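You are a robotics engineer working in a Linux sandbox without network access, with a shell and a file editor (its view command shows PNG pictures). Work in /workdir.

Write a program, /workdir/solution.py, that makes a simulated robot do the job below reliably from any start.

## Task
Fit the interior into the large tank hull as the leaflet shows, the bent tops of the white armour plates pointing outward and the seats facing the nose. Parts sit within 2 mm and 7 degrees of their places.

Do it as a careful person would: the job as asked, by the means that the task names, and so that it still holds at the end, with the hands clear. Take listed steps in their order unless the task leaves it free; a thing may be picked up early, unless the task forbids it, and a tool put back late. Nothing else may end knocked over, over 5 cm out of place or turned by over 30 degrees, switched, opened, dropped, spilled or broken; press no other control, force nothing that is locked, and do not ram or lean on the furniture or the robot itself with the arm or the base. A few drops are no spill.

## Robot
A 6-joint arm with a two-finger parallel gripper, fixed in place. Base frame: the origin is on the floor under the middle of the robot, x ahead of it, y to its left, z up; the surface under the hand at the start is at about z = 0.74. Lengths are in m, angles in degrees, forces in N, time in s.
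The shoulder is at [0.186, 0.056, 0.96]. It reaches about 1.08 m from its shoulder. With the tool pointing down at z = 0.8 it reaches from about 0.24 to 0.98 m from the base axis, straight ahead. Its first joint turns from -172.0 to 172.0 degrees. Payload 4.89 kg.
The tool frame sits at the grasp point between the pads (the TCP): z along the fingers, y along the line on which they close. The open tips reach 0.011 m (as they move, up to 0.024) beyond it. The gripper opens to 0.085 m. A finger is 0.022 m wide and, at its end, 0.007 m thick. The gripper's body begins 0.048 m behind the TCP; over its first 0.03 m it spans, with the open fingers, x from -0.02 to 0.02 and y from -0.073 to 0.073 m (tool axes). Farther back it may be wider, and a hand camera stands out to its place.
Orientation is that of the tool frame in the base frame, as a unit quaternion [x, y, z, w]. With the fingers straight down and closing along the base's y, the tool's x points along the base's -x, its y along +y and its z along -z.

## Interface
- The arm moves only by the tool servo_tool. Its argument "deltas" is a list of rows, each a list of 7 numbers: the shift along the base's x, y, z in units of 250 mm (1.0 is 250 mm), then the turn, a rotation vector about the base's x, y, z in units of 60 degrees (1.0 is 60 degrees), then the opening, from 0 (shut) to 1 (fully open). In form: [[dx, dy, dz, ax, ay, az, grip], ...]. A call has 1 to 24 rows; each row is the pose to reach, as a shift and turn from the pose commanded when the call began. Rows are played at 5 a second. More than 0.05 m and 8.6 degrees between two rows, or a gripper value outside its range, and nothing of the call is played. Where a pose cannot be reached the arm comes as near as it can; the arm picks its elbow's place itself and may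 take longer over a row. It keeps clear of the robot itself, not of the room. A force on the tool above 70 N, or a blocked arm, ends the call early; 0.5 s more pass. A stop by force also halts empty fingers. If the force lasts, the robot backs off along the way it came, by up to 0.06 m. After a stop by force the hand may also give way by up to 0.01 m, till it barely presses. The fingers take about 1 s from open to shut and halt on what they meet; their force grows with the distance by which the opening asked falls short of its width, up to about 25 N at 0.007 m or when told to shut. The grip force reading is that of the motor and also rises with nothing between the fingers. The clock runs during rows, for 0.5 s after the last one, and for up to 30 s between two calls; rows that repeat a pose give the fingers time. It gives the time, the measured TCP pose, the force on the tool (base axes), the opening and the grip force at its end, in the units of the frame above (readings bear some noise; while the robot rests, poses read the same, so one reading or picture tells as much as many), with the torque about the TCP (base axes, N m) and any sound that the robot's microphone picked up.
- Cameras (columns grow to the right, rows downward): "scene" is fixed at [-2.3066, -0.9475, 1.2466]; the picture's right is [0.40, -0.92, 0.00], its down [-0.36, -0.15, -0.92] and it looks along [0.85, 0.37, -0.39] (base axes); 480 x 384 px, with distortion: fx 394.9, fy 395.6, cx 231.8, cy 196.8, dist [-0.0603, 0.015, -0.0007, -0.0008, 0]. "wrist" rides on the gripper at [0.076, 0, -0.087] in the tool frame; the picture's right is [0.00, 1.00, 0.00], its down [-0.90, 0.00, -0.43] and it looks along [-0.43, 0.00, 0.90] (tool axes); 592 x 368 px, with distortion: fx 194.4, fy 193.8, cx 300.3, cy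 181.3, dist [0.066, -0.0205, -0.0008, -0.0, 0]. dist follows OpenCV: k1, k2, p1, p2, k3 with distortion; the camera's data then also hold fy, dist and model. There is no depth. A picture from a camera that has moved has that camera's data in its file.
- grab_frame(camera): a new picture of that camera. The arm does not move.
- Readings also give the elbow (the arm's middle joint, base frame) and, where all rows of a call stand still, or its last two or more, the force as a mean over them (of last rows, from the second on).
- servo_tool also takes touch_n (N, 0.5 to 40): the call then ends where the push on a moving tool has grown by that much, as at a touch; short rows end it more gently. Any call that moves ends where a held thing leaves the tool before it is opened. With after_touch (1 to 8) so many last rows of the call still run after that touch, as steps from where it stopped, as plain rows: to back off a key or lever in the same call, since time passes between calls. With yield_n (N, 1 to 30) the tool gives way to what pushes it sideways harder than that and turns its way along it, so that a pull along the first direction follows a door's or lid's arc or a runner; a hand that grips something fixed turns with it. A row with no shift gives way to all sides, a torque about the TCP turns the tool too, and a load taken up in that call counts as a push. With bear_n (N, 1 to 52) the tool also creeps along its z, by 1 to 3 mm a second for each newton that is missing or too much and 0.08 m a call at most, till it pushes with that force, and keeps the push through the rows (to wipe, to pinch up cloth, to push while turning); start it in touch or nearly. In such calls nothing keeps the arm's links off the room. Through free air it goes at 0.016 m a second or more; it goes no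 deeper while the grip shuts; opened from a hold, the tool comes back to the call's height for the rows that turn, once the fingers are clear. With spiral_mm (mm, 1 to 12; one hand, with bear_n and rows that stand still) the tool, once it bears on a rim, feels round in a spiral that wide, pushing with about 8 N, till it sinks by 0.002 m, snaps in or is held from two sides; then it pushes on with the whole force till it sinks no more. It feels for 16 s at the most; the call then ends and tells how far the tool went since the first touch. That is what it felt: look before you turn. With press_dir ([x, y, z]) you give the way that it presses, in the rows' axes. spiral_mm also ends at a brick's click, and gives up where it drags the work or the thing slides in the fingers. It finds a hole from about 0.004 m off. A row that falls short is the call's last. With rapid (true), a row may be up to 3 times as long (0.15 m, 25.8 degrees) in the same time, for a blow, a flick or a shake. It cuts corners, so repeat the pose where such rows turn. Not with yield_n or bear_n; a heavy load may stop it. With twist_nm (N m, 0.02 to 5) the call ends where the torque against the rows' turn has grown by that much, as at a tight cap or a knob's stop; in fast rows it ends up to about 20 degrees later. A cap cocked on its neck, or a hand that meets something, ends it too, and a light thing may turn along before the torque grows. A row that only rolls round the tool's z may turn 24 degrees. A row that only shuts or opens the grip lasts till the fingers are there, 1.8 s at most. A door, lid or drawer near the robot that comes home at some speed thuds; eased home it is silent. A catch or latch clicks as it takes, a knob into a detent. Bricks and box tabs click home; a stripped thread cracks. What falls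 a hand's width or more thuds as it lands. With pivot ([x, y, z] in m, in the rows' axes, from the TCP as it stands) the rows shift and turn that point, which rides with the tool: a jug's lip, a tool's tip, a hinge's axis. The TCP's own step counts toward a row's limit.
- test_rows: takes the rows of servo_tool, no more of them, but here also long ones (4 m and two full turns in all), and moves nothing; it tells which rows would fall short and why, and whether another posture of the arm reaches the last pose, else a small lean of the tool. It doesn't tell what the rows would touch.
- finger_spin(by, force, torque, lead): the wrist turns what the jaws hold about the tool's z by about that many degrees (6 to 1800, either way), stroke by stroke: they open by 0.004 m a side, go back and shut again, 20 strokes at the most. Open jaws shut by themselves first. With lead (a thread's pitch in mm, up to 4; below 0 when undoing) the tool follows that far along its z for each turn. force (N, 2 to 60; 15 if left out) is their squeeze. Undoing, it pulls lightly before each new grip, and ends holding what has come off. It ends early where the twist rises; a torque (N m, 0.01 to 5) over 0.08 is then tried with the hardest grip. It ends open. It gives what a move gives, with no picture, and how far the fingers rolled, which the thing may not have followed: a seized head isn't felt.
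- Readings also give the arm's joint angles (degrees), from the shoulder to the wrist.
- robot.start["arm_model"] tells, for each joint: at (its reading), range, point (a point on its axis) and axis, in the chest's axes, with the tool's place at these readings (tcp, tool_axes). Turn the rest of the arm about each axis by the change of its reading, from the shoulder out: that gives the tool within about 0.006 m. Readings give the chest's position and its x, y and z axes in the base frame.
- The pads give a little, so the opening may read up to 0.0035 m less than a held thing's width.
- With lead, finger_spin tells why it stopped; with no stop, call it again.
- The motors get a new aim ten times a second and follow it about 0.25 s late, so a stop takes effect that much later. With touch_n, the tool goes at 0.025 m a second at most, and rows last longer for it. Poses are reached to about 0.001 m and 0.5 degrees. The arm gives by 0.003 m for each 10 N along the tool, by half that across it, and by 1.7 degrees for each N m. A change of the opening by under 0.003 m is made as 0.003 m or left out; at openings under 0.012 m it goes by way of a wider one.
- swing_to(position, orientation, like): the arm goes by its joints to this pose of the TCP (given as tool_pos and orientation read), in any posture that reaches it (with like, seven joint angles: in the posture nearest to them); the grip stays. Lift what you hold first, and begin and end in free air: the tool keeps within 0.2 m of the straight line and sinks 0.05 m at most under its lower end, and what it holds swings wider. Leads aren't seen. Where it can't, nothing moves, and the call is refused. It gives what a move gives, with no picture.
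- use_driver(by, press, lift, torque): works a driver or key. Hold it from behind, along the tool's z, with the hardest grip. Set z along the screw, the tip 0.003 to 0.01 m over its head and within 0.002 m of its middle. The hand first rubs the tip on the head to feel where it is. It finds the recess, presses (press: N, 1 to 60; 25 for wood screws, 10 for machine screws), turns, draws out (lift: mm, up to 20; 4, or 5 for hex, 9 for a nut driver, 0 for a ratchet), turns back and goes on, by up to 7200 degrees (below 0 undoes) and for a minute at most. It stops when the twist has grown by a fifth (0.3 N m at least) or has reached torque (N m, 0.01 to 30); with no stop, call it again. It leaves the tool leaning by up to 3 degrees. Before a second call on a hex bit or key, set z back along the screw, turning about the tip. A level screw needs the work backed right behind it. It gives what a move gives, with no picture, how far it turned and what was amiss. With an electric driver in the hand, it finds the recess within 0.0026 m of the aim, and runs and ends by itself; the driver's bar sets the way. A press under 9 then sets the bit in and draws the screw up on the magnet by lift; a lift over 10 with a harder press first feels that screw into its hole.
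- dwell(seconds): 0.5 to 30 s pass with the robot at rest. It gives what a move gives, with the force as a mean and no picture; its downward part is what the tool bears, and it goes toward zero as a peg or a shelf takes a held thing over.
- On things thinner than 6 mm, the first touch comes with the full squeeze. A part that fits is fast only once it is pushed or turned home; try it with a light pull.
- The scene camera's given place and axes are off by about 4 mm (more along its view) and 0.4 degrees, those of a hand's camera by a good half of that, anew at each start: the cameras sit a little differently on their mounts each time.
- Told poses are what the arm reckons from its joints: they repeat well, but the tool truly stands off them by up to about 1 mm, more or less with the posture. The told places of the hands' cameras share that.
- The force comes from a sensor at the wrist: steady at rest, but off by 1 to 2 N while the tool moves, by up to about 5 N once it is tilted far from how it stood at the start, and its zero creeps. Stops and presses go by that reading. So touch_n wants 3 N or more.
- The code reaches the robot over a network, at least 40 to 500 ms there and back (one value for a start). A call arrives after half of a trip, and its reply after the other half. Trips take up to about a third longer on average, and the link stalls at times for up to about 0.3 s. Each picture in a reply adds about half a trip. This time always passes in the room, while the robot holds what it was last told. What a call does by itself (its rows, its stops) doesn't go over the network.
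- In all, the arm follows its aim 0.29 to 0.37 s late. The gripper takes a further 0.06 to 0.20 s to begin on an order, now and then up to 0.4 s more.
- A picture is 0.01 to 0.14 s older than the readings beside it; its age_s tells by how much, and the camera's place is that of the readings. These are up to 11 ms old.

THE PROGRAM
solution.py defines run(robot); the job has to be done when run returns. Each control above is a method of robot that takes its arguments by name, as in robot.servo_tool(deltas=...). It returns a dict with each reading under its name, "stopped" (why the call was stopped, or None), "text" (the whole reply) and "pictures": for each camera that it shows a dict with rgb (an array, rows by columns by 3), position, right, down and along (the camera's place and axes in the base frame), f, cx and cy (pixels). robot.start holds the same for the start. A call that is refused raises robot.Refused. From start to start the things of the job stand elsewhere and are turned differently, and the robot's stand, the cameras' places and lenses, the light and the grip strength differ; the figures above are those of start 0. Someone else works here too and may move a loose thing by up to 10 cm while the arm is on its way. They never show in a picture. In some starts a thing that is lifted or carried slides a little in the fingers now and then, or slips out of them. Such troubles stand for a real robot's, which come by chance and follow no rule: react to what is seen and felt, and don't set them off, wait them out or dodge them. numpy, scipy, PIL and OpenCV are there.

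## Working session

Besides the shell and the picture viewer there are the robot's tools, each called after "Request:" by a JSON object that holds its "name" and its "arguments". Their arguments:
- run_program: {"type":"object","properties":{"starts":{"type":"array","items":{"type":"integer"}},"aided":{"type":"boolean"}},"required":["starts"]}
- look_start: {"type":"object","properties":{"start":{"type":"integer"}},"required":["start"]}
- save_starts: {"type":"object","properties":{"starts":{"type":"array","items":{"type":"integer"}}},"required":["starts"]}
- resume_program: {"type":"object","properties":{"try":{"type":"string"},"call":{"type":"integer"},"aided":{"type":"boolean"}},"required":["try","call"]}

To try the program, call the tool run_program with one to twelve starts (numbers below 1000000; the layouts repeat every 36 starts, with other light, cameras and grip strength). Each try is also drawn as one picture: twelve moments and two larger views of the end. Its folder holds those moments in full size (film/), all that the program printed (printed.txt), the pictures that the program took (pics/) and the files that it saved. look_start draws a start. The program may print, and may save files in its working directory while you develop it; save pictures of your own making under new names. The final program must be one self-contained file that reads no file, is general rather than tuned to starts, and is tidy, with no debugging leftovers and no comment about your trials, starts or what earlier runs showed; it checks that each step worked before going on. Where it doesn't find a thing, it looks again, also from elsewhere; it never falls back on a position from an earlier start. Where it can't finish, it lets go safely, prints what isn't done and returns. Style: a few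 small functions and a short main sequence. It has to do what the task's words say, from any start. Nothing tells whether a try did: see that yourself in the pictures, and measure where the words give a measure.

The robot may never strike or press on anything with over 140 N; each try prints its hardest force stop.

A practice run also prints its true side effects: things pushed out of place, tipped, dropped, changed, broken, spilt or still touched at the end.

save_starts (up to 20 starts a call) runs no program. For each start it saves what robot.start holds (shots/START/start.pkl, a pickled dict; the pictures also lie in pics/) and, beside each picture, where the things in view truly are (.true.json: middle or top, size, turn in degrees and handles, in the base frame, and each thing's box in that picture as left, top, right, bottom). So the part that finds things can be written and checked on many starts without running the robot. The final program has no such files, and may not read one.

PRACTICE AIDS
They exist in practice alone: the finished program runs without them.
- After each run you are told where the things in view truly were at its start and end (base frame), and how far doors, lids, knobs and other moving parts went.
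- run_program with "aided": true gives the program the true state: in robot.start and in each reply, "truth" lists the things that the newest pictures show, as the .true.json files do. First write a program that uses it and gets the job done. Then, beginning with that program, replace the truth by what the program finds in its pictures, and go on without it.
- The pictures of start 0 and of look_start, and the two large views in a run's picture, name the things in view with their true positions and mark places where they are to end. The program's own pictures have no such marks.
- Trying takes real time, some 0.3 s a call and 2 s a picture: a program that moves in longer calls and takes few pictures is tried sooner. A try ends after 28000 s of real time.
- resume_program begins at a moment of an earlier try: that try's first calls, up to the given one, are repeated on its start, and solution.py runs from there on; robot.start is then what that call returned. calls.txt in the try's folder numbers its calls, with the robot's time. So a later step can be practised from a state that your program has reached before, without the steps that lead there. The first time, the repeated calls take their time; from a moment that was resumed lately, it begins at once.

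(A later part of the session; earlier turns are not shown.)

```bash
cd /workdir && cat src/a_*.py src/b_*.py
```

```text
"""Fits the interior into the tank hull in the order of the leaflet.

Lengths are in mm and angles in degrees. Places are given in the bench frame:
its origin is on the mat under the hull's middle, x points to the nose, z up.
"""
from collections import Counter, namedtuple
from functools import lru_cache
from itertools import product

import cv2
import numpy as np
from numpy.linalg import inv, norm
from scipy.spatial import ConvexHull
from scipy.spatial.transform import Rotation

X, Y, Z = np.eye(3)
DEBUG = {}  #D
note = lambda *a: None  #D


class Trouble(Exception):
    """A step did not work."""


# ---------------------------------------------------------------- geometry

def pose(shift=(0, 0, 0), turn=(0, 0, 0)):
    """Pose matrices from shifts and rotation vectors, one or many."""
    shift, turn = np.broadcast_arrays(np.asarray(shift, float), np.asarray(turn, float))
    out = np.zeros(shift.shape[:-1] + (4, 4))
    out[..., :3, :3] = Rotation.from_rotvec(np.radians(turn).reshape(-1, 3)).as_matrix().reshape(*turn.shape, 3)
    out[..., :3, 3], out[..., 3, 3] = shift, 1
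    return out


def apply(at, points):
    return points @ at[..., :3, :3].swapaxes(-1, -2) + at[..., None, :3, 3]


def rotvec(at):
    return np.degrees(Rotation.from_matrix(at[..., :3, :3]).as_rotvec())


def nudged(at, shift, turn=(0, 0, 0), about=(0, 0, 0)):
    """The pose, shifted and turned along the outer axes about one of its own points."""
    pivot = at[:3, :3] @ about + at[:3, 3]
    return pose(pivot + shift, turn) @ pose(-pivot) @ at


def unit(v):
    return v / np.maximum(norm(v, axis=-1, keepdims=True), 1e-9)


def angle(a, b):
    return np.degrees(np.arccos(np.clip((unit(a) * unit(b)).sum(-1), -1, 1)))


def sphere(count):
    height, turn = np.linspace(-1, 1, 2 * count + 1)[1::2], 2.39996 * np.arange(count)
    return np.array([np.sqrt(1 - height ** 2) * np.cos(turn), np.sqrt(1 - height ** 2) * np.sin(turn), height]).T


BEARINGS = sphere(200)


class Solid:
    """A convex piece of one paint."""

    def __init__(self, corners, paint):
        corners = np.asarray(corners, float)
        hull = ConvexHull(corners)
        self.paint, self.corners, self.volume = paint, corners[hull.vertices], hull.volume
        self.lo, self.hi = corners.min(0), corners.max(0)
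        planes, face = np.unique(hull.equations.round(5) + 0., axis=0, return_inverse=True)
        self.normals, self.offsets = planes[:, :3], -planes[:, 3]
        self.triangles = corners[hull.simplices], self.normals[face]
        self.edges = [(*corners[np.delete(hull.simplices[i], k)], *self.normals[face[[i, j]]])
                      for i, near in enumerate(hull.neighbors) for k, j in enumerate(near)
                      if i < j and face[i] != face[j]]

    def gap(self, points):
        return (points @ self.normals.T - self.offsets).max(-1)


def span(value):
    return (-value, value) if np.isscalar(value) else value


def box(x, y, z, paint, bevel=0):
    """A box from three ranges; a single number is a half width."""
    corners = np.array(list(product(span(x), span(y), span(z))), float)
    inward = np.sign(corners.mean(0) - corners) * bevel
    return Solid(np.vstack([corners + inward * (1 - axis) for axis in (X, Y, Z)]), paint)


def prism(axis, length, outline, paint):
    return Solid([np.insert(np.array(p, float), axis, end) for p in outline for end in span(length)], paint)


def drum(axis, length, middle, radius, paint, sides=24):
    turn = np.arange(sides) * 2 * np.pi / sides
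    return prism(axis, length, middle + radius * np.c_[np.cos(turn), np.sin(turn)], paint)


def mirrored(solids, axis=1):
    return solids + [Solid(s.corners * (1 - 2 * np.eye(3)[axis]), s.paint) for s in solids]


class Shape:
    """A rigid union of solids."""

    def __init__(self, solids):
        self.solids = solids
        self.corners = np.vstack([s.corners for s in solids])
        self.lo, self.hi = self.corners.min(0), self.corners.max(0)
        self.middle = (self.lo + self.hi) / 2
        self.radius = norm(self.corners - self.middle, axis=1).max()
        self.centre = np.average([s.corners.mean(0) for s in solids], 0, [s.volume for s in solids])

    def gap(self, points):
        return np.min([s.gap(points) for s in self.solids], 0)

    @lru_cache(None)
    def outline(self, step):
        """Points on the edges: place, direction, the normals of both faces, paint."""
        rows, paints = [], []
        for solid in self.solids:
            for a, b, left, right in solid.edges:
                count = max(1, round(norm(b - a) / step))
                rows += [(a + (b - a) * (k + .5) / count, unit(b - a), left, right) for k in range(count)]
                paints += [solid.paint] * count
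        rows = np.array(rows)
        bare = np.all([self.gap(rows[:, 0] + .05 * unit(a * rows[:, 2] + b * rows[:, 3])) > 0
                       for a, b in ((1, 1), (1, -.3), (-.3, 1))], 0)
        return (*rows[bare].swapaxes(0, 1), np.array(paints)[bare])

    @lru_cache(None)
    def skin(self, step):
        """Points on the surface, about a step apart: place, normal times area, paint."""
        rows, paints = [], []
        for solid in self.solids:
            corners, normals = solid.triangles
            for normal in solid.normals:
                face = corners[normals @ normal > .99999]
                sides = (face - np.roll(face, 1, 1)).reshape(-1, 3)
                u = unit(np.cross(normal, np.eye(3)[np.abs(normal).argmin()])) if len(sides) else X
                axes = np.array([u, np.cross(normal, u)])
                flat = face.reshape(-1, 3) @ axes.T
                count = np.maximum(1, np.round(np.ptp(flat, axis=0) / step)).astype(int)
                cell = np.ptp(flat, axis=0) / count
                grid = (flat.min(0) + (np.argwhere(np.ones(count)) + .5) * cell) @ axes + face[0, 0] @ normal * normal
                grid = grid[solid.gap(grid) < .01]
                rows += [(point, normal * cell.prod()) for point in grid]
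                paints += [solid.paint] * len(grid)
        rows = np.array(rows)
        bare = self.gap(rows[:, 0] + .05 * unit(rows[:, 1])) > 0
        return rows[bare, 0], rows[bare, 1], np.array(paints)[bare]

    @lru_cache(None)
    def exposure(self, step):
        """Which points of the skin can be seen from each of the BEARINGS."""
        points = self.skin(step)[0]
        eyes = self.middle + 300 * BEARINGS
        return np.array([(1 - cast(eye, points - eye, [Body(self)])[0]) * 300 < .3 for eye in eyes])

    @lru_cache(None)
    def rests(self, tilt=0):
        """The turns in which it lies still on a flat top, even if that is tilted so much."""
        faces, sides = ConvexHull(self.corners - self.centre).equations, []

        def lands(down):
            return faces[(down @ faces[:, :3].T / -faces[:, 3]).argmax(-1), :3]

        for down in (-Z, X, -X, Y, -Y, Z):
            for _ in range(6):
                down = lands(down)
            tilted = down + np.tan(np.radians(tilt)) * unit(np.cross(BEARINGS, down))
            if all(angle(down, side) > 15 for side in sides) and angle(lands(tilted), down).max() < 1:
                sides.append(down)
        return np.array([pose(turn=unit(np.cross(down + 1e-6 * Y, -Z)) * angle(down, -Z)) for down in sides])


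class Body:
    def __init__(self, shape, at=np.eye(4)):
        self.shape, self.at = shape, at

    @property
    def middle(self):
        return self.at[:3, :3] @ self.shape.middle + self.at[:3, 3]


def gap(points, bodies, reach=15, hollow=()):
    """Each point's distance from the nearest body, up to reach; solids of the hollow paints don't count."""
    flat = points.reshape(-1, 3)
    out = np.full(len(flat), float(reach))
    lo, hi = flat.min(0) - reach, flat.max(0) + reach
    for body in bodies:
        corners = apply(body.at, body.shape.corners)
        low, high = corners.min(0), corners.max(0)
        if (low > hi).any() or (high < lo).any():
            continue
        near = np.flatnonzero(((flat > low - reach) & (flat < high + reach)).all(1))
        local = apply(inv(body.at), flat[near])
        for solid in (solid for solid in body.shape.solids if solid.paint not in hollow):
            k = np.flatnonzero(((local > solid.lo - reach) & (local < solid.hi + reach)).all(1))
            out[near[k]] = np.minimum(out[near[k]], solid.gap(local[k]))
    return out.reshape(points.shape[:-1])


def cast(origin, rays, bodies):
    """How far along each ray the first body lies, in ray lengths, and its paint there."""
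    depth, paint = np.full(len(rays), np.inf), np.zeros(len(rays), int)
    heading = unit(rays)

    def towards(headings, offset, radius):
        return np.flatnonzero(headings @ offset > np.sqrt(max(offset @ offset - radius ** 2, 0))
                              - 1e9 * (norm(offset) < radius))

    for body in bodies:
        near = towards(heading, body.middle - origin, body.shape.radius)
        if not len(near):
            continue
        start = (origin - body.at[:3, 3]) @ body.at[:3, :3]
        local, local_heading = rays[near] @ body.at[:3, :3], heading[near] @ body.at[:3, :3]
        for solid in body.shape.solids:
            k = towards(local_heading, (solid.lo + solid.hi) / 2 - start, norm(solid.hi - solid.lo) / 2)
            slope = solid.normals @ local[k].T + 1e-12
            cross = (solid.offsets - solid.normals @ start)[:, None] / slope
            enter = np.where(slope < 0, cross, 0).max(0)
            hit = (enter > 0) & (enter < np.where(slope > 0, cross, np.inf).min(0)) & (enter < depth[near[k]])
            depth[near[k[hit]]], paint[near[k[hit]]] = enter[hit], solid.paint
    return depth, paint


# ---------------------------------------------------------------- what the things look like

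(ANY, WHITE, RED, BROWN, OLIVE, DARK, METAL, BRASS, GREY,
 MAT, WOOD, TAPE, RACK, GREEN, TYRE, RIM, FLOOR, SIDE, HAND) = range(19)

# Lightness, warmth and greenness of each paint against the mean of mat and table, then their spreads.
PAINTS = {WHITE: (20, 9, -2, 50, 3, 1.3), RED: (-69, 48, -32, 40, 6, 4), BROWN: (-48, 30, -9, 32, 5, 2.2),
          OLIVE: (-80, 17, 14, 32, 9, 4.5), DARK: (-74, 6, -5, 36, 4.5, 2.5), METAL: (-16, 4, -3, 55, 14, 5),
          GREY: (-48, 6, -2, 30, 4, 3), MAT: (-35, -26, -2, 45, 4, 1.8), WOOD: (10, 27, 2, 28, 3, 1.6),
          TAPE: (35, 15, 1, 25, 2.5, 1.3), RACK: (-25, 27, 1, 50, 5, 2.5), GREEN: (-76, 18, 16, 45, 4, 4),
          TYRE: (-80, 9, 1, 40, 5, 7), RIM: (-25, 6, -2, 35, 2.5, 2.5), FLOOR: (-30, 4, -4, 25, 2, 1.5),
          BRASS: (0, 42, 18, 45, 16, 7)}


def plate(half):
    return [box(half, 2, (0, 56), WHITE), box(half, (2, 10.8), (54.2, 56), WHITE),
            box(half, (9.2, 10.8), (45.4, 54.2), WHITE)]


SHAPES = {name: Shape(solids) for name, solids in {
    'gearbox': [box(15.2, 20.6, (0, 41), METAL), drum(1, 14.4, (0, 46), 6, DARK, 16)] + mirrored([
        drum(1, (20.6, 26.5), (0, 27), 8, METAL, 12), drum(1, (26.5, 30), (0, 27), 14.9, GREY),
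        drum(1, (30, 42), (0, 27), 15.2, BROWN), drum(1, (42, 45.5), (0, 27), 14.9, GREY)]),
    'engine': [box(32, 12, (0, 9.5), DARK), box(39.5, 15.5, (9.5, 30), METAL),
               drum(2, (30, 52.7), (0, 0), 6, GREY, 16), drum(2, (52.7, 60), (0, 0), 3, GREY, 12)] + mirrored([
        prism(0, 35, [(3, 30), (16, 30), (21, 44), (8.2, 46)], METAL),
        box(35.7, (8.3, 19.7), (44.5, 50.8), DARK, 1.2), box(32.6, (17, 22.9), (33.8, 42.2), BROWN)]),
    'air cleaner': [drum(2, (0, 10), (0, 0), 16, RED, 32), drum(2, (10, 11), (0, 0), 17, RED, 32),
                    drum(2, (11, 13.6), (0, 0), 2.4, METAL, 6)],
    'radiator': [box(38, 4.8, (0, 53.7), DARK), drum(2, (53.7, 55.3), (0, 0), 2.8, BRASS, 12)],
    'locker': [box(11, 28, (0, 20.5), OLIVE), box(8.6, 25, (20.5, 20.9), GREY)],
    'seat': [box(13, 13, (0, 12), DARK), box((-13, -11.8), 10.8, (12, 40), DARK),
             box((-8, 13), 12.1, (12, 18.2), BROWN, 1.1), box((-11.8, -6.2), 12.8, (17.5, 44), BROWN, 1.1)],
    'fan bulkhead': [box(2, 56, (0, 54), RED), drum(0, 4.4, (0, 31.7), 18.5, GREY)],
    'engine bulkhead': [box(2, 56, (0, 54), WHITE), box(2.1, 15, (14, 46), GREY), box(2.2, 7, (39, 41), DARK)]
    + mirrored([box(2.1, (22, 48), (20, 44), GREY), box(2.2, (30, 40), (37, 39), DARK)]),
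    'long plate': plate(26), 'medium plate': plate(20), 'short plate': plate(15)}.items()}

FLOOR_Z = 28

# Sockets in the hull, in the leaflet's order: part, x, y, turn, the foot's half sizes, the rim's height.
SOCKETS = [('gearbox', -143, 0, 0, 15, 20, 5), ('engine', -58, 0, 0, 32, 12, 5),
           *[('radiator', -58, y, 0, 38, 5, 7) for y in (44, -44)],
           *[('locker', x, 0, 0, 11, 28, 5) for x in (28, 70)],
           *[('seat', 122, y, 0, 13, 13, 5) for y in (21, -21)],
           ('engine bulkhead', -6, 0, 0, 2, 52, 8), ('fan bulkhead', -112, 0, 0, 2, 52, 8),
           *[(name + ' plate', x, y, turn, half, 2, 8) for y, turn in ((46, 0), (-46, 180))
             for name, x, half in (('long', 30, 26), ('medium', 83, 20), ('short', 126, 15))]]

# Wooden racks on the mat: part, x, y, the foot's half sizes.
RACKS = [('long plate', -190, -153, 26, 2), ('short plate', -112, -153, 15, 2), ('medium plate', -40, -153, 20, 2),
         ('long plate', 40, -153, 26, 2), ('medium plate', 115, -153, 20, 2), ('short plate', 185, -153, 15, 2),
         ('radiator', -335, 21, 38, 5), ('radiator', -335, 75, 38, 5),
         ('fan bulkhead', -245, 25, 2, 56), ('engine bulkhead', 245, 25, 2, 56)]


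def block(x, y, half_x, half_y, wall, z, paint):
    return box((x - half_x - wall, x + half_x + wall), (y - half_y - wall, y + half_y + wall), z, paint)


RIMS = [block(x, y, a, b, 2.6, (FLOOR_Z, FLOOR_Z + h + 1), RIM) for _, x, y, _, a, b, h in SOCKETS]
HULL = Shape([*RIMS, box((-163, 146), 59, (25, FLOOR_Z), FLOOR),
              prism(1, 59, [(-163, 29), (-163, 25), (-185, 53), (-180, 53)], GREEN),
              prism(1, 59, [(146, 29), (146, 25), (158, 25), (190, 53), (182, 53)], GREEN)] + mirrored([
    prism(1, (58.8, 62), [(-163, 25), (158, 25), (190, 53), (176, 66), (-178, 66), (-185, 53)], GREEN),
    drum(1, (67, 89), (-167, 49), 19, METAL, 16), drum(1, (67, 87), (168, 51), 15, GREEN, 16),
    *[drum(1, (67, 89), (x, 26), 26, TYRE, 16) for x in (-116, -62, -8, 56, 112)]]))
STANDS = Shape([block(x, y, a, b, 5.6, (0, 10), RACK) for _, x, y, a, b in RACKS]
               + mirrored([box(150, (89.5, 99.5), (0, 10), RACK)]))
TABLE = Shape([box((-700, 468), (-245, 600), (-40, -8), WOOD), box((468, 900), (-245, 600), (-40, -8), SIDE),
               box(400, (-195, 105), (-8, -.5), RACK), box(399.5, (-194.5, 104.5), (-.5, 0), MAT),
               box((-385, -215), (-194, -179), (0, .1), TAPE), box((580, 900), (-100, 200), (-8, 45), ANY),
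               box((-800, -688), (-900, 600), (-40, 700), ANY), box((-700, 900), (520, 600), (-40, 700), ANY)])
FIXTURES = [Body(shape) for shape in (HULL, STANDS, TABLE)]
SHEET = Shape([prism(0, 211, [(0, 0), (8, 0), (152, 264), (160, 264)], WHITE)])
LEAFLET = Shape([prism(0, 217, [(-6, 0), (-6, 8), (150, 272), (205, 272), (205, 0)], ANY)])

# The hand, in the tool frame.
DOWN = pose(turn=180 * X)
MOUNT = pose((75.65, 0, -86.15)) @ pose(turn=-25.48 * Y) @ pose(turn=90 * Z)


def tip(opening):
    """How far the finger tips stand beyond the tool's point."""
    return np.sqrt(57.5 ** 2 - (opening / 2 - 5.6) ** 2) - 33


@lru_cache(None)
def hand_shape(opening):
    y, z = opening / 2, tip(opening)
    return Shape(mirrored([
        box(11, (y, y + 7.5), (z - 38, z), HAND),
        prism(0, 8, [(y + 7, z - 3), (y + 11, z - 12), (y + 14, z - 38), (y + 7, z - 38)], HAND),
        prism(0, 14, [(y + 1, z - 37), (y + 9, z - 33), (y + 31, z - 47), (y + 31, z - 56), (y + 1, z - 50)], HAND),
        prism(0, 19.5, [(y + 1, z - 42), (y + 10, z - 39), (y + 31, z - 52), (67, -70), (67, -95), (6, -80)], HAND)]) + [
        Solid([(x * a, y * b, h) for x, y, h in ((31, 14, -59.5), (38, 38, -76), (38, 38, -290))
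               for a in (-1, 1) for b in (-1, 1)], HAND),
        box((38, 98), 20, (-122, -76), HAND)])
```

```bash
cd /workdir && cat src/c_*.py src/d_*.py
```

```text
# ---------------------------------------------------------------- the arm and its camera

SHOULDER, UPPER_ARM, FOREARM, SIDESTEP, WRIST_LINK, TOOL_LENGTH = np.array([60, 0, 960]), 425, 392, 134, 100, 242
MAST_HEAD = np.array([-250, -190, 1570])


def posture(tool, slack=0):
    """For tool poses in the base frame: the wrist's three joints, the roll angle, and whether the arm gets there."""
    along = tool[..., :3, 2]
    centre = tool[..., :3, 3] - TOOL_LENGTH * along - SHOULDER
    distance = np.maximum(norm(centre[..., :2], axis=-1), SIDESTEP)
    swing = np.arctan2(centre[..., 1], centre[..., 0]) - np.arcsin(SIDESTEP / distance)
    out = np.stack([np.cos(swing), np.sin(swing), 0 * swing], -1)
    side = np.cross(Z, out)
    link, bend = unit(np.cross(side, along)), angle(side, along)
    wrist = centre + WRIST_LINK * link
    forward, height = (wrist * out).sum(-1), wrist[..., 2]
    stretch = np.hypot(forward, height)
    cosine = (UPPER_ARM ** 2 + stretch ** 2 - FOREARM ** 2) / (2 * UPPER_ARM * stretch)
    rise = (np.arctan2(height, forward) + np.arccos(np.clip(cosine, -1, 1)))[..., None]
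    elbow = SHOULDER + UPPER_ARM * (np.cos(rise) * out + np.sin(rise) * Z)
    roll = np.degrees(np.arctan2((link * tool[..., :3, 1]).sum(-1), (link * tool[..., :3, 0]).sum(-1)))
    clear_of_stand, clear_of_mast = np.maximum(forward - 305, height + 58), norm(elbow - MAST_HEAD, axis=-1) - 354
    spare = np.min([UPPER_ARM + FOREARM - 11 - stretch, stretch - 235, forward - 120, bend - 27, 142 - bend,
                    165 - np.abs(roll), clear_of_stand, clear_of_mast], 0)
    return np.stack([centre, wrist, wrist - SIDESTEP * side], -2) + SHOULDER, roll, spare + slack > 0


def between(start, end, share):
    """Tool poses in the base frame on a straight line, rolling the way that the last joint allows."""
    rolls = posture(np.array([start, end]))[1]
    lean = unit(np.cross(start[:3, 2], end[:3, 2])) * angle(start[:3, 2], end[:3, 2])
    path = pose(start[:3, 3] + np.outer(share, end[:3, 3] - start[:3, 3]), np.outer(share, lean))
    path[:, :3, :3] = path[:, :3, :3] @ start[:3, :3]
    return path @ pose(turn=np.outer(posture(path)[1] - rolls[0] - share * (rolls[1] - rolls[0]), Z))


class Arm:
    def __init__(self, robot):
        self.robot, self.bench, self.eye_error, self.grip = robot, np.eye(4), np.eye(4), 85
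        self.cast_of_light = np.zeros(3)
        self.read(robot.start)

    def read(self, reply):
        self.told = pose(1000 * np.array(reply['tool_pos']), Rotation.from_quat(reply['orientation']).as_rotvec(True))
        self.opening, self.force = 1000 * reply['opening'], np.array(reply['force'])
        return not reply['stopped']

    @property
    def at(self):
        return inv(self.bench) @ self.told

    def reaches(self, tool):
        return posture(self.bench @ tool)[2]

    def play(self, path, **options):
        """Sends base-frame poses as rows; false if the arm was stopped or fell short."""
        for first in range(0, len(path), 22):
            rows = path[first:first + 22]
            deltas = np.c_[(rows[:, :3, 3] - self.told[:3, 3]) / 250, rotvec(rows @ inv(self.told)) / 60,
                           np.full(len(rows), np.clip(self.grip / 85, 0, 1))]
            went = self.read(self.robot.servo_tool(deltas=deltas.tolist(), **options))
            if not went or norm((self.told - rows[-1])[:3, 3]) > 8 or norm(rotvec(self.told @ inv(rows[-1]))) > 3:
                return False
        return True

    def move(self, *goals, step=45, turn_step=8., **options):
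        """Goes through the goals in straight lines, slowing down at each."""
        path, start = [], self.told
        for goal in goals:
            end = self.bench @ goal
            fine = between(start, end, np.linspace(0, 1, 21))
            size = 20 * max(norm(np.diff(fine[:, :3, 3], axis=0), axis=1).max() / step,
                            norm(rotvec(fine[1:] @ inv(fine[:-1])), axis=1).max() / turn_step)
            strides = np.r_[.5, np.ones(int(np.ceil(max(size - .9, 0)))), .4]
            path, start = path + list(between(start, end, strides.cumsum() / strides.sum())), end
        return self.play(np.array(path), **options)

    def set_grip(self, opening):
        self.grip = opening
        self.play(self.told[None])

    def picture(self):
        view = View(self, self.robot.grab_frame(camera='wrist')['pictures']['wrist'])
        self.told = view.told @ inv(MOUNT)
        return view


@lru_cache(None)
def straightening(f, fy, cx, cy, dist, size):
    lens = np.array([[f, 0, cx], [0, fy, cy], [0, 0, 1]])
    fine = np.array([[2 * f, 0, 2 * cx + .5], [0, 2 * f, 2 * cy + .5], [0, 0, 1]])
    return cv2.initUndistortRectifyMap(lens, np.array(dist), None, fine, (2 * size[1], 2 * size[0]), cv2.CV_32FC1)


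class View:
    """A wrist picture, freed of distortion and enlarged twice for finding edges."""

    def __init__(self, arm, picture):
        self.arm, self.opening = arm, arm.opening
        self.f, self.centre = picture['f'], np.array([picture['cx'], picture['cy']])
        self.size = np.array(picture['rgb'].shape[1::-1])
        maps = straightening(self.f, picture['fy'], *self.centre, tuple(picture['dist']), picture['rgb'].shape)
        self.fine = cv2.remap(picture['rgb'], *maps, cv2.INTER_CUBIC, borderMode=cv2.BORDER_REPLICATE)
        axes = np.array([picture[name] for name in ('right', 'down', 'along')]).T
        self.told = pose(1000 * np.array(picture['position']), Rotation.from_matrix(axes).as_rotvec(True))

    @property
    def at(self):
        return inv(self.arm.bench) @ self.told @ self.arm.eye_error

    @property
    def hand(self):
        return Body(hand_shape(round(self.opening)), inv(self.arm.bench) @ self.told @ inv(MOUNT))

    def flatten(self, local):
        return local[..., :2] / np.maximum(local[..., 2:], 1) * self.f + self.centre

    def pixels(self, points):
        return self.flatten(apply(inv(self.at), points))

    def inside(self, pixels, border=3):
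        return ((pixels > border) & (pixels < self.size - 1 - border)).all(-1)

    def behind_hand(self, pixels):
        rays = np.dstack([(pixels - self.centre) / self.f, np.ones(pixels.shape[:2])]) @ self.at[:3, :3].T
        return np.isfinite(cast(self.at[:3, 3], rays.reshape(-1, 3), [self.hand])[0]).reshape(pixels.shape[:2])

    def sees(self, points, bodies):
        eye = self.at[:3, 3]
        reach = cast(eye, points - eye, [*bodies, self.hand])[0]
        return self.inside(self.pixels(points)) & ((1 - reach) * norm(points - eye, axis=1) < .5)

    def colours(self, pixels):
        spots = (2 * pixels + .5).astype(np.float32)
        return cv2.remap(self.fine, spots[..., 0], spots[..., 1], cv2.INTER_LINEAR).astype(np.float32)


# ---------------------------------------------------------------- fitting models to the edges in pictures

def edge_marks(view, body, others, reach, slide=0):
    """Points on the body's visible edges, their normals in the picture, the pixels where they show,
    and which were found. With slide, all are first shifted together by up to that many pixels."""
    points, along, left, right, paint = body.shape.outline(2)
    sight = apply(inv(body.at), view.at[None, :3, 3]) - points
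    facing = (sight * left).sum(1) > 0, (sight * right).sum(1) > 0
    keep = (facing[0] ^ facing[1]) | (facing[0] & ((left * right).sum(1) < .65))
    rim = paint == RIM
    if rim.any():
        keep &= rim & (left[:, 2] + right[:, 2] > .5)
    keep[keep] = view.sees(apply(body.at, points[keep]), [body, *others])
    points, along, rim, outward = points[keep], along[keep], rim[keep], (left + right - np.outer(rim, Z))[keep]
    if not len(points):
        return points, points[:, :2], points[:, :2], rim
    start, ahead, beside = (view.pixels(apply(body.at, points + d)) for d in (0, along, outward))
    normal = unit(ahead - start) @ [[0, 1], [-1, 0]]
    normal *= np.sign((normal * (beside - start)).sum(1) + 1e-9)[:, None]

    def contrast(spots):
        change = view.colours(spots - .5 * normal[:, None]) - view.colours(spots + .5 * normal[:, None])
        return np.where(rim[:, None], change.mean(2), norm(change, axis=2) / 1.7)

    if slide:
        shifts = np.argwhere(np.ones((4 * slide + 1,) * 2)) / 2 - slide
        start = start + shifts[np.clip(contrast(start[:, None] + shifts), -25, 25).sum(0).argmax()]
    offsets = np.arange(-reach - .25, reach + .26, .25)
    spots = start[:, None] + offsets[:, None] * normal[:, None]
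    sideways = .7 * normal[:, None, ::-1] * (1, -1)
    strength = sum(contrast(spots + k * sideways) for k in (-1, 0, 1)) / 3
    before, here, after = strength[:, :-2], strength[:, 1:-1], strength[:, 2:]
    merit = np.where((here >= before) & (here > after) & (here > 4), here * np.exp(-(offsets[1:-1] / reach) ** 2), 0)
    best = np.arange(len(points)), merit.argmax(1)
    bend = np.minimum(before[best] - 2 * here[best] + after[best], -1e-6)
    offset = offsets[1:-1][best[1]] + .125 * np.clip((before[best] - after[best]) / bend, -1, 1)
    return points, normal, start + offset[:, None] * normal, merit[best] > 0


def solve(misses, freedom, scale, guess=0):
    """The small change, of about the size of freedom, that makes the misses least; stray ones count little."""
    freedom = np.asarray(freedom, float)
    base, change = misses(guess + 0 * freedom), guess / freedom
    slopes = np.array([(misses(guess + d) - base) * 100 for d in np.diag(freedom / 100)]).T
    base = base - slopes @ change
    for _ in range(8):
        weights = 1 / (1 + ((base + slopes @ change) / scale) ** 2)
        change = -np.linalg.solve(slopes.T * weights @ slopes + np.eye(len(freedom)), slopes.T @ (weights * base))
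    return change * freedom


def misses(pixels, marks):
    _, normal, seen, found = marks
    return ((pixels - seen) * normal).sum(1)[found]


def fit_edges(views, body, others, rounds, freedom=(3, 3, 3, 5, 5, 5), axes=np.eye(3)):
    """The body moved onto its edges in the pictures, the share of them that fits, and their marks."""
    def moved(x):
        return Body(body.shape, nudged(body.at, axes @ x[:3], axes @ x[3:], body.shape.middle))

    def off(x):
        return np.concatenate([misses(view.pixels(apply(moved(x).at, m[0])), m) for view, m in zip(views, marks)])

    change = np.zeros(6)
    for reach, slide in rounds:
        marks = [edge_marks(view, moved(change), others, reach, slide) for view in views]
        change = solve(off, freedom, reach / 3, change)
    return moved(change), (np.abs(off(change)) < .6).sum() / max(sum(len(m[0]) for m in marks), 1), marks


# ---------------------------------------------------------------- finding the hull

def bench_in(view, table_z):
    """The bench frame that best explains the hull's bright rims in one picture."""
    cell, count = 2., 560
    spots = (np.stack(np.meshgrid(np.arange(count), np.arange(count)), -1) - count / 2) * cell + view.at[:2, 3]
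    points = np.dstack([spots, np.full((count, count), table_z + 43)])
    pixels = view.pixels(points)
    light = np.log(view.colours(pixels).mean(2) + 20)
    detail = np.clip(light - cv2.GaussianBlur(light, (0, 0), 2), -.2, .2) * (view.inside(pixels) & ~view.behind_hand(pixels))
    best = 0, np.eye(4)
    for turn in np.arange(0, 360, 1.5):
        pattern = np.zeros((180, 180), np.float32)
        for rim in RIMS:
            (a, b), (c, d) = rim.lo[:2] + 1.3, rim.hi[:2] - 1.3
            corners = apply(pose(turn=turn * Z), np.array([(a, b, 0), (c, b, 0), (c, d, 0), (a, d, 0)]))
            cv2.polylines(pattern, [np.int32(16 * (corners[:, :2] / cell + 90))], True, 1, 1, cv2.LINE_8, 4)
        pattern = cv2.GaussianBlur(pattern, (0, 0), .7) - cv2.GaussianBlur(pattern, (0, 0), 2)
        _, score, _, (i, j) = cv2.minMaxLoc(cv2.matchTemplate(detail, pattern / norm(pattern), cv2.TM_CCORR))
        if score > best[0]:
            best = score, pose((*spots[j + 90, i + 90], table_z + 8), turn * Z)
    return best[1]


def find_rims(view):
    """Where the rims show in one picture, the share of their edges that fits, and the marks."""
    best = None, -1, None
    for z in (0, -4, 4, -8, 8):
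        rounds = (3, 9), (3, 2), (2, 0), (1, 0)
        fit = fit_edges([view], Body(HULL, pose(z * Z)), [], rounds, (5, 5, 5, .2, .2, 1))
        best = max(best, fit, key=lambda f: f[1])
        if best[1] > .75:
            break
    return best


def calibrate(arm, views, bench_freedom):
    """Corrects the bench frame and the camera's mount from pictures of the rims."""
    marks = [(view, found[0]) for view in views for _, share, found in [find_rims(view)] if share > .6]
    if len(marks) < 3:
        raise Trouble('the hull does not look as expected')

    def changed(x):
        return arm.bench @ pose(x[:3], x[3] * Z), arm.eye_error @ pose(x[4:7], x[7:])

    def off(x):
        bench, eye_error = changed(x)
        return np.concatenate([misses(view.flatten(apply(inv(view.told @ eye_error) @ bench, m[0])), m)
                               for view, m in marks]) / 10

    for _ in range(2):
        arm.bench, arm.eye_error = changed(solve(off, [*bench_freedom, 3, 3, 5, .3, .3, .3], 1))
    return off(np.zeros(10)).std() * 10, len(marks)


def upright(place, heading, lean=0, side=0):
    """The tool pointing down, its camera toward the heading; lean tips the camera's side down."""
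    zero = 0 * np.asarray(heading + lean + side, float)[..., None]
    turns = [pose(turn=zero + np.multiply.outer(a, axis)) for a, axis in ((heading, Z), (lean, Y), (side, X))]
    return pose(place) @ turns[0] @ turns[1] @ turns[2] @ DOWN


def find_hull(arm, table_z=740):
    """Sets the bench frame. Each picture tells where to look next; if that fails, the camera looks round."""
    view = View(arm, arm.robot.start['pictures']['wrist'])
    guess, ahead = bench_in(view, table_z)[:3, 3], arm.told[:3, 3]
    for swing in (None, None, 0, None, 40, None, -40, None, 80, None, -80, None):
        middle = guess if swing is None else apply(pose(turn=swing * Z), ahead[None] * 1.3)[0]
        facing = np.degrees(np.arctan2(middle[1], middle[0]))
        arm.bench, distance = np.eye(4), np.clip(norm(middle[:2]), 450, 800)
        arm.move(pose(turn=facing * Z) @ upright((distance + 20, 0, table_z + 270), 180))
        view = arm.picture()
        arm.bench = bench_in(view, table_z)
        guess = arm.bench[:3, 3]
        if norm(guess[:2] - middle[:2]) < 150 and find_rims(view)[1] > .6:
            return
    raise Trouble('the hull was not found')


def study_hull(arm):
    """Looks at the rims from four sides, which tells how the camera really sits on the hand."""
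    views = []
    for place, heading, lean in (((0, 30, 130), -90, 15), ((-20, 0, 125), 180, -15),
                                 ((20, -50, 130), 105, 15), ((10, 0, 125), 0, -15)):
        tools = upright(place, heading + np.array([0, 15, -15, 30, -30, 45, -45]), lean)
        if arm.reaches(tools).any():
            arm.move(tools[arm.reaches(tools).argmax()])
            views.append(arm.picture())
    calibrate(arm, views, (5, 5, 1.5, 2))
    return views
```

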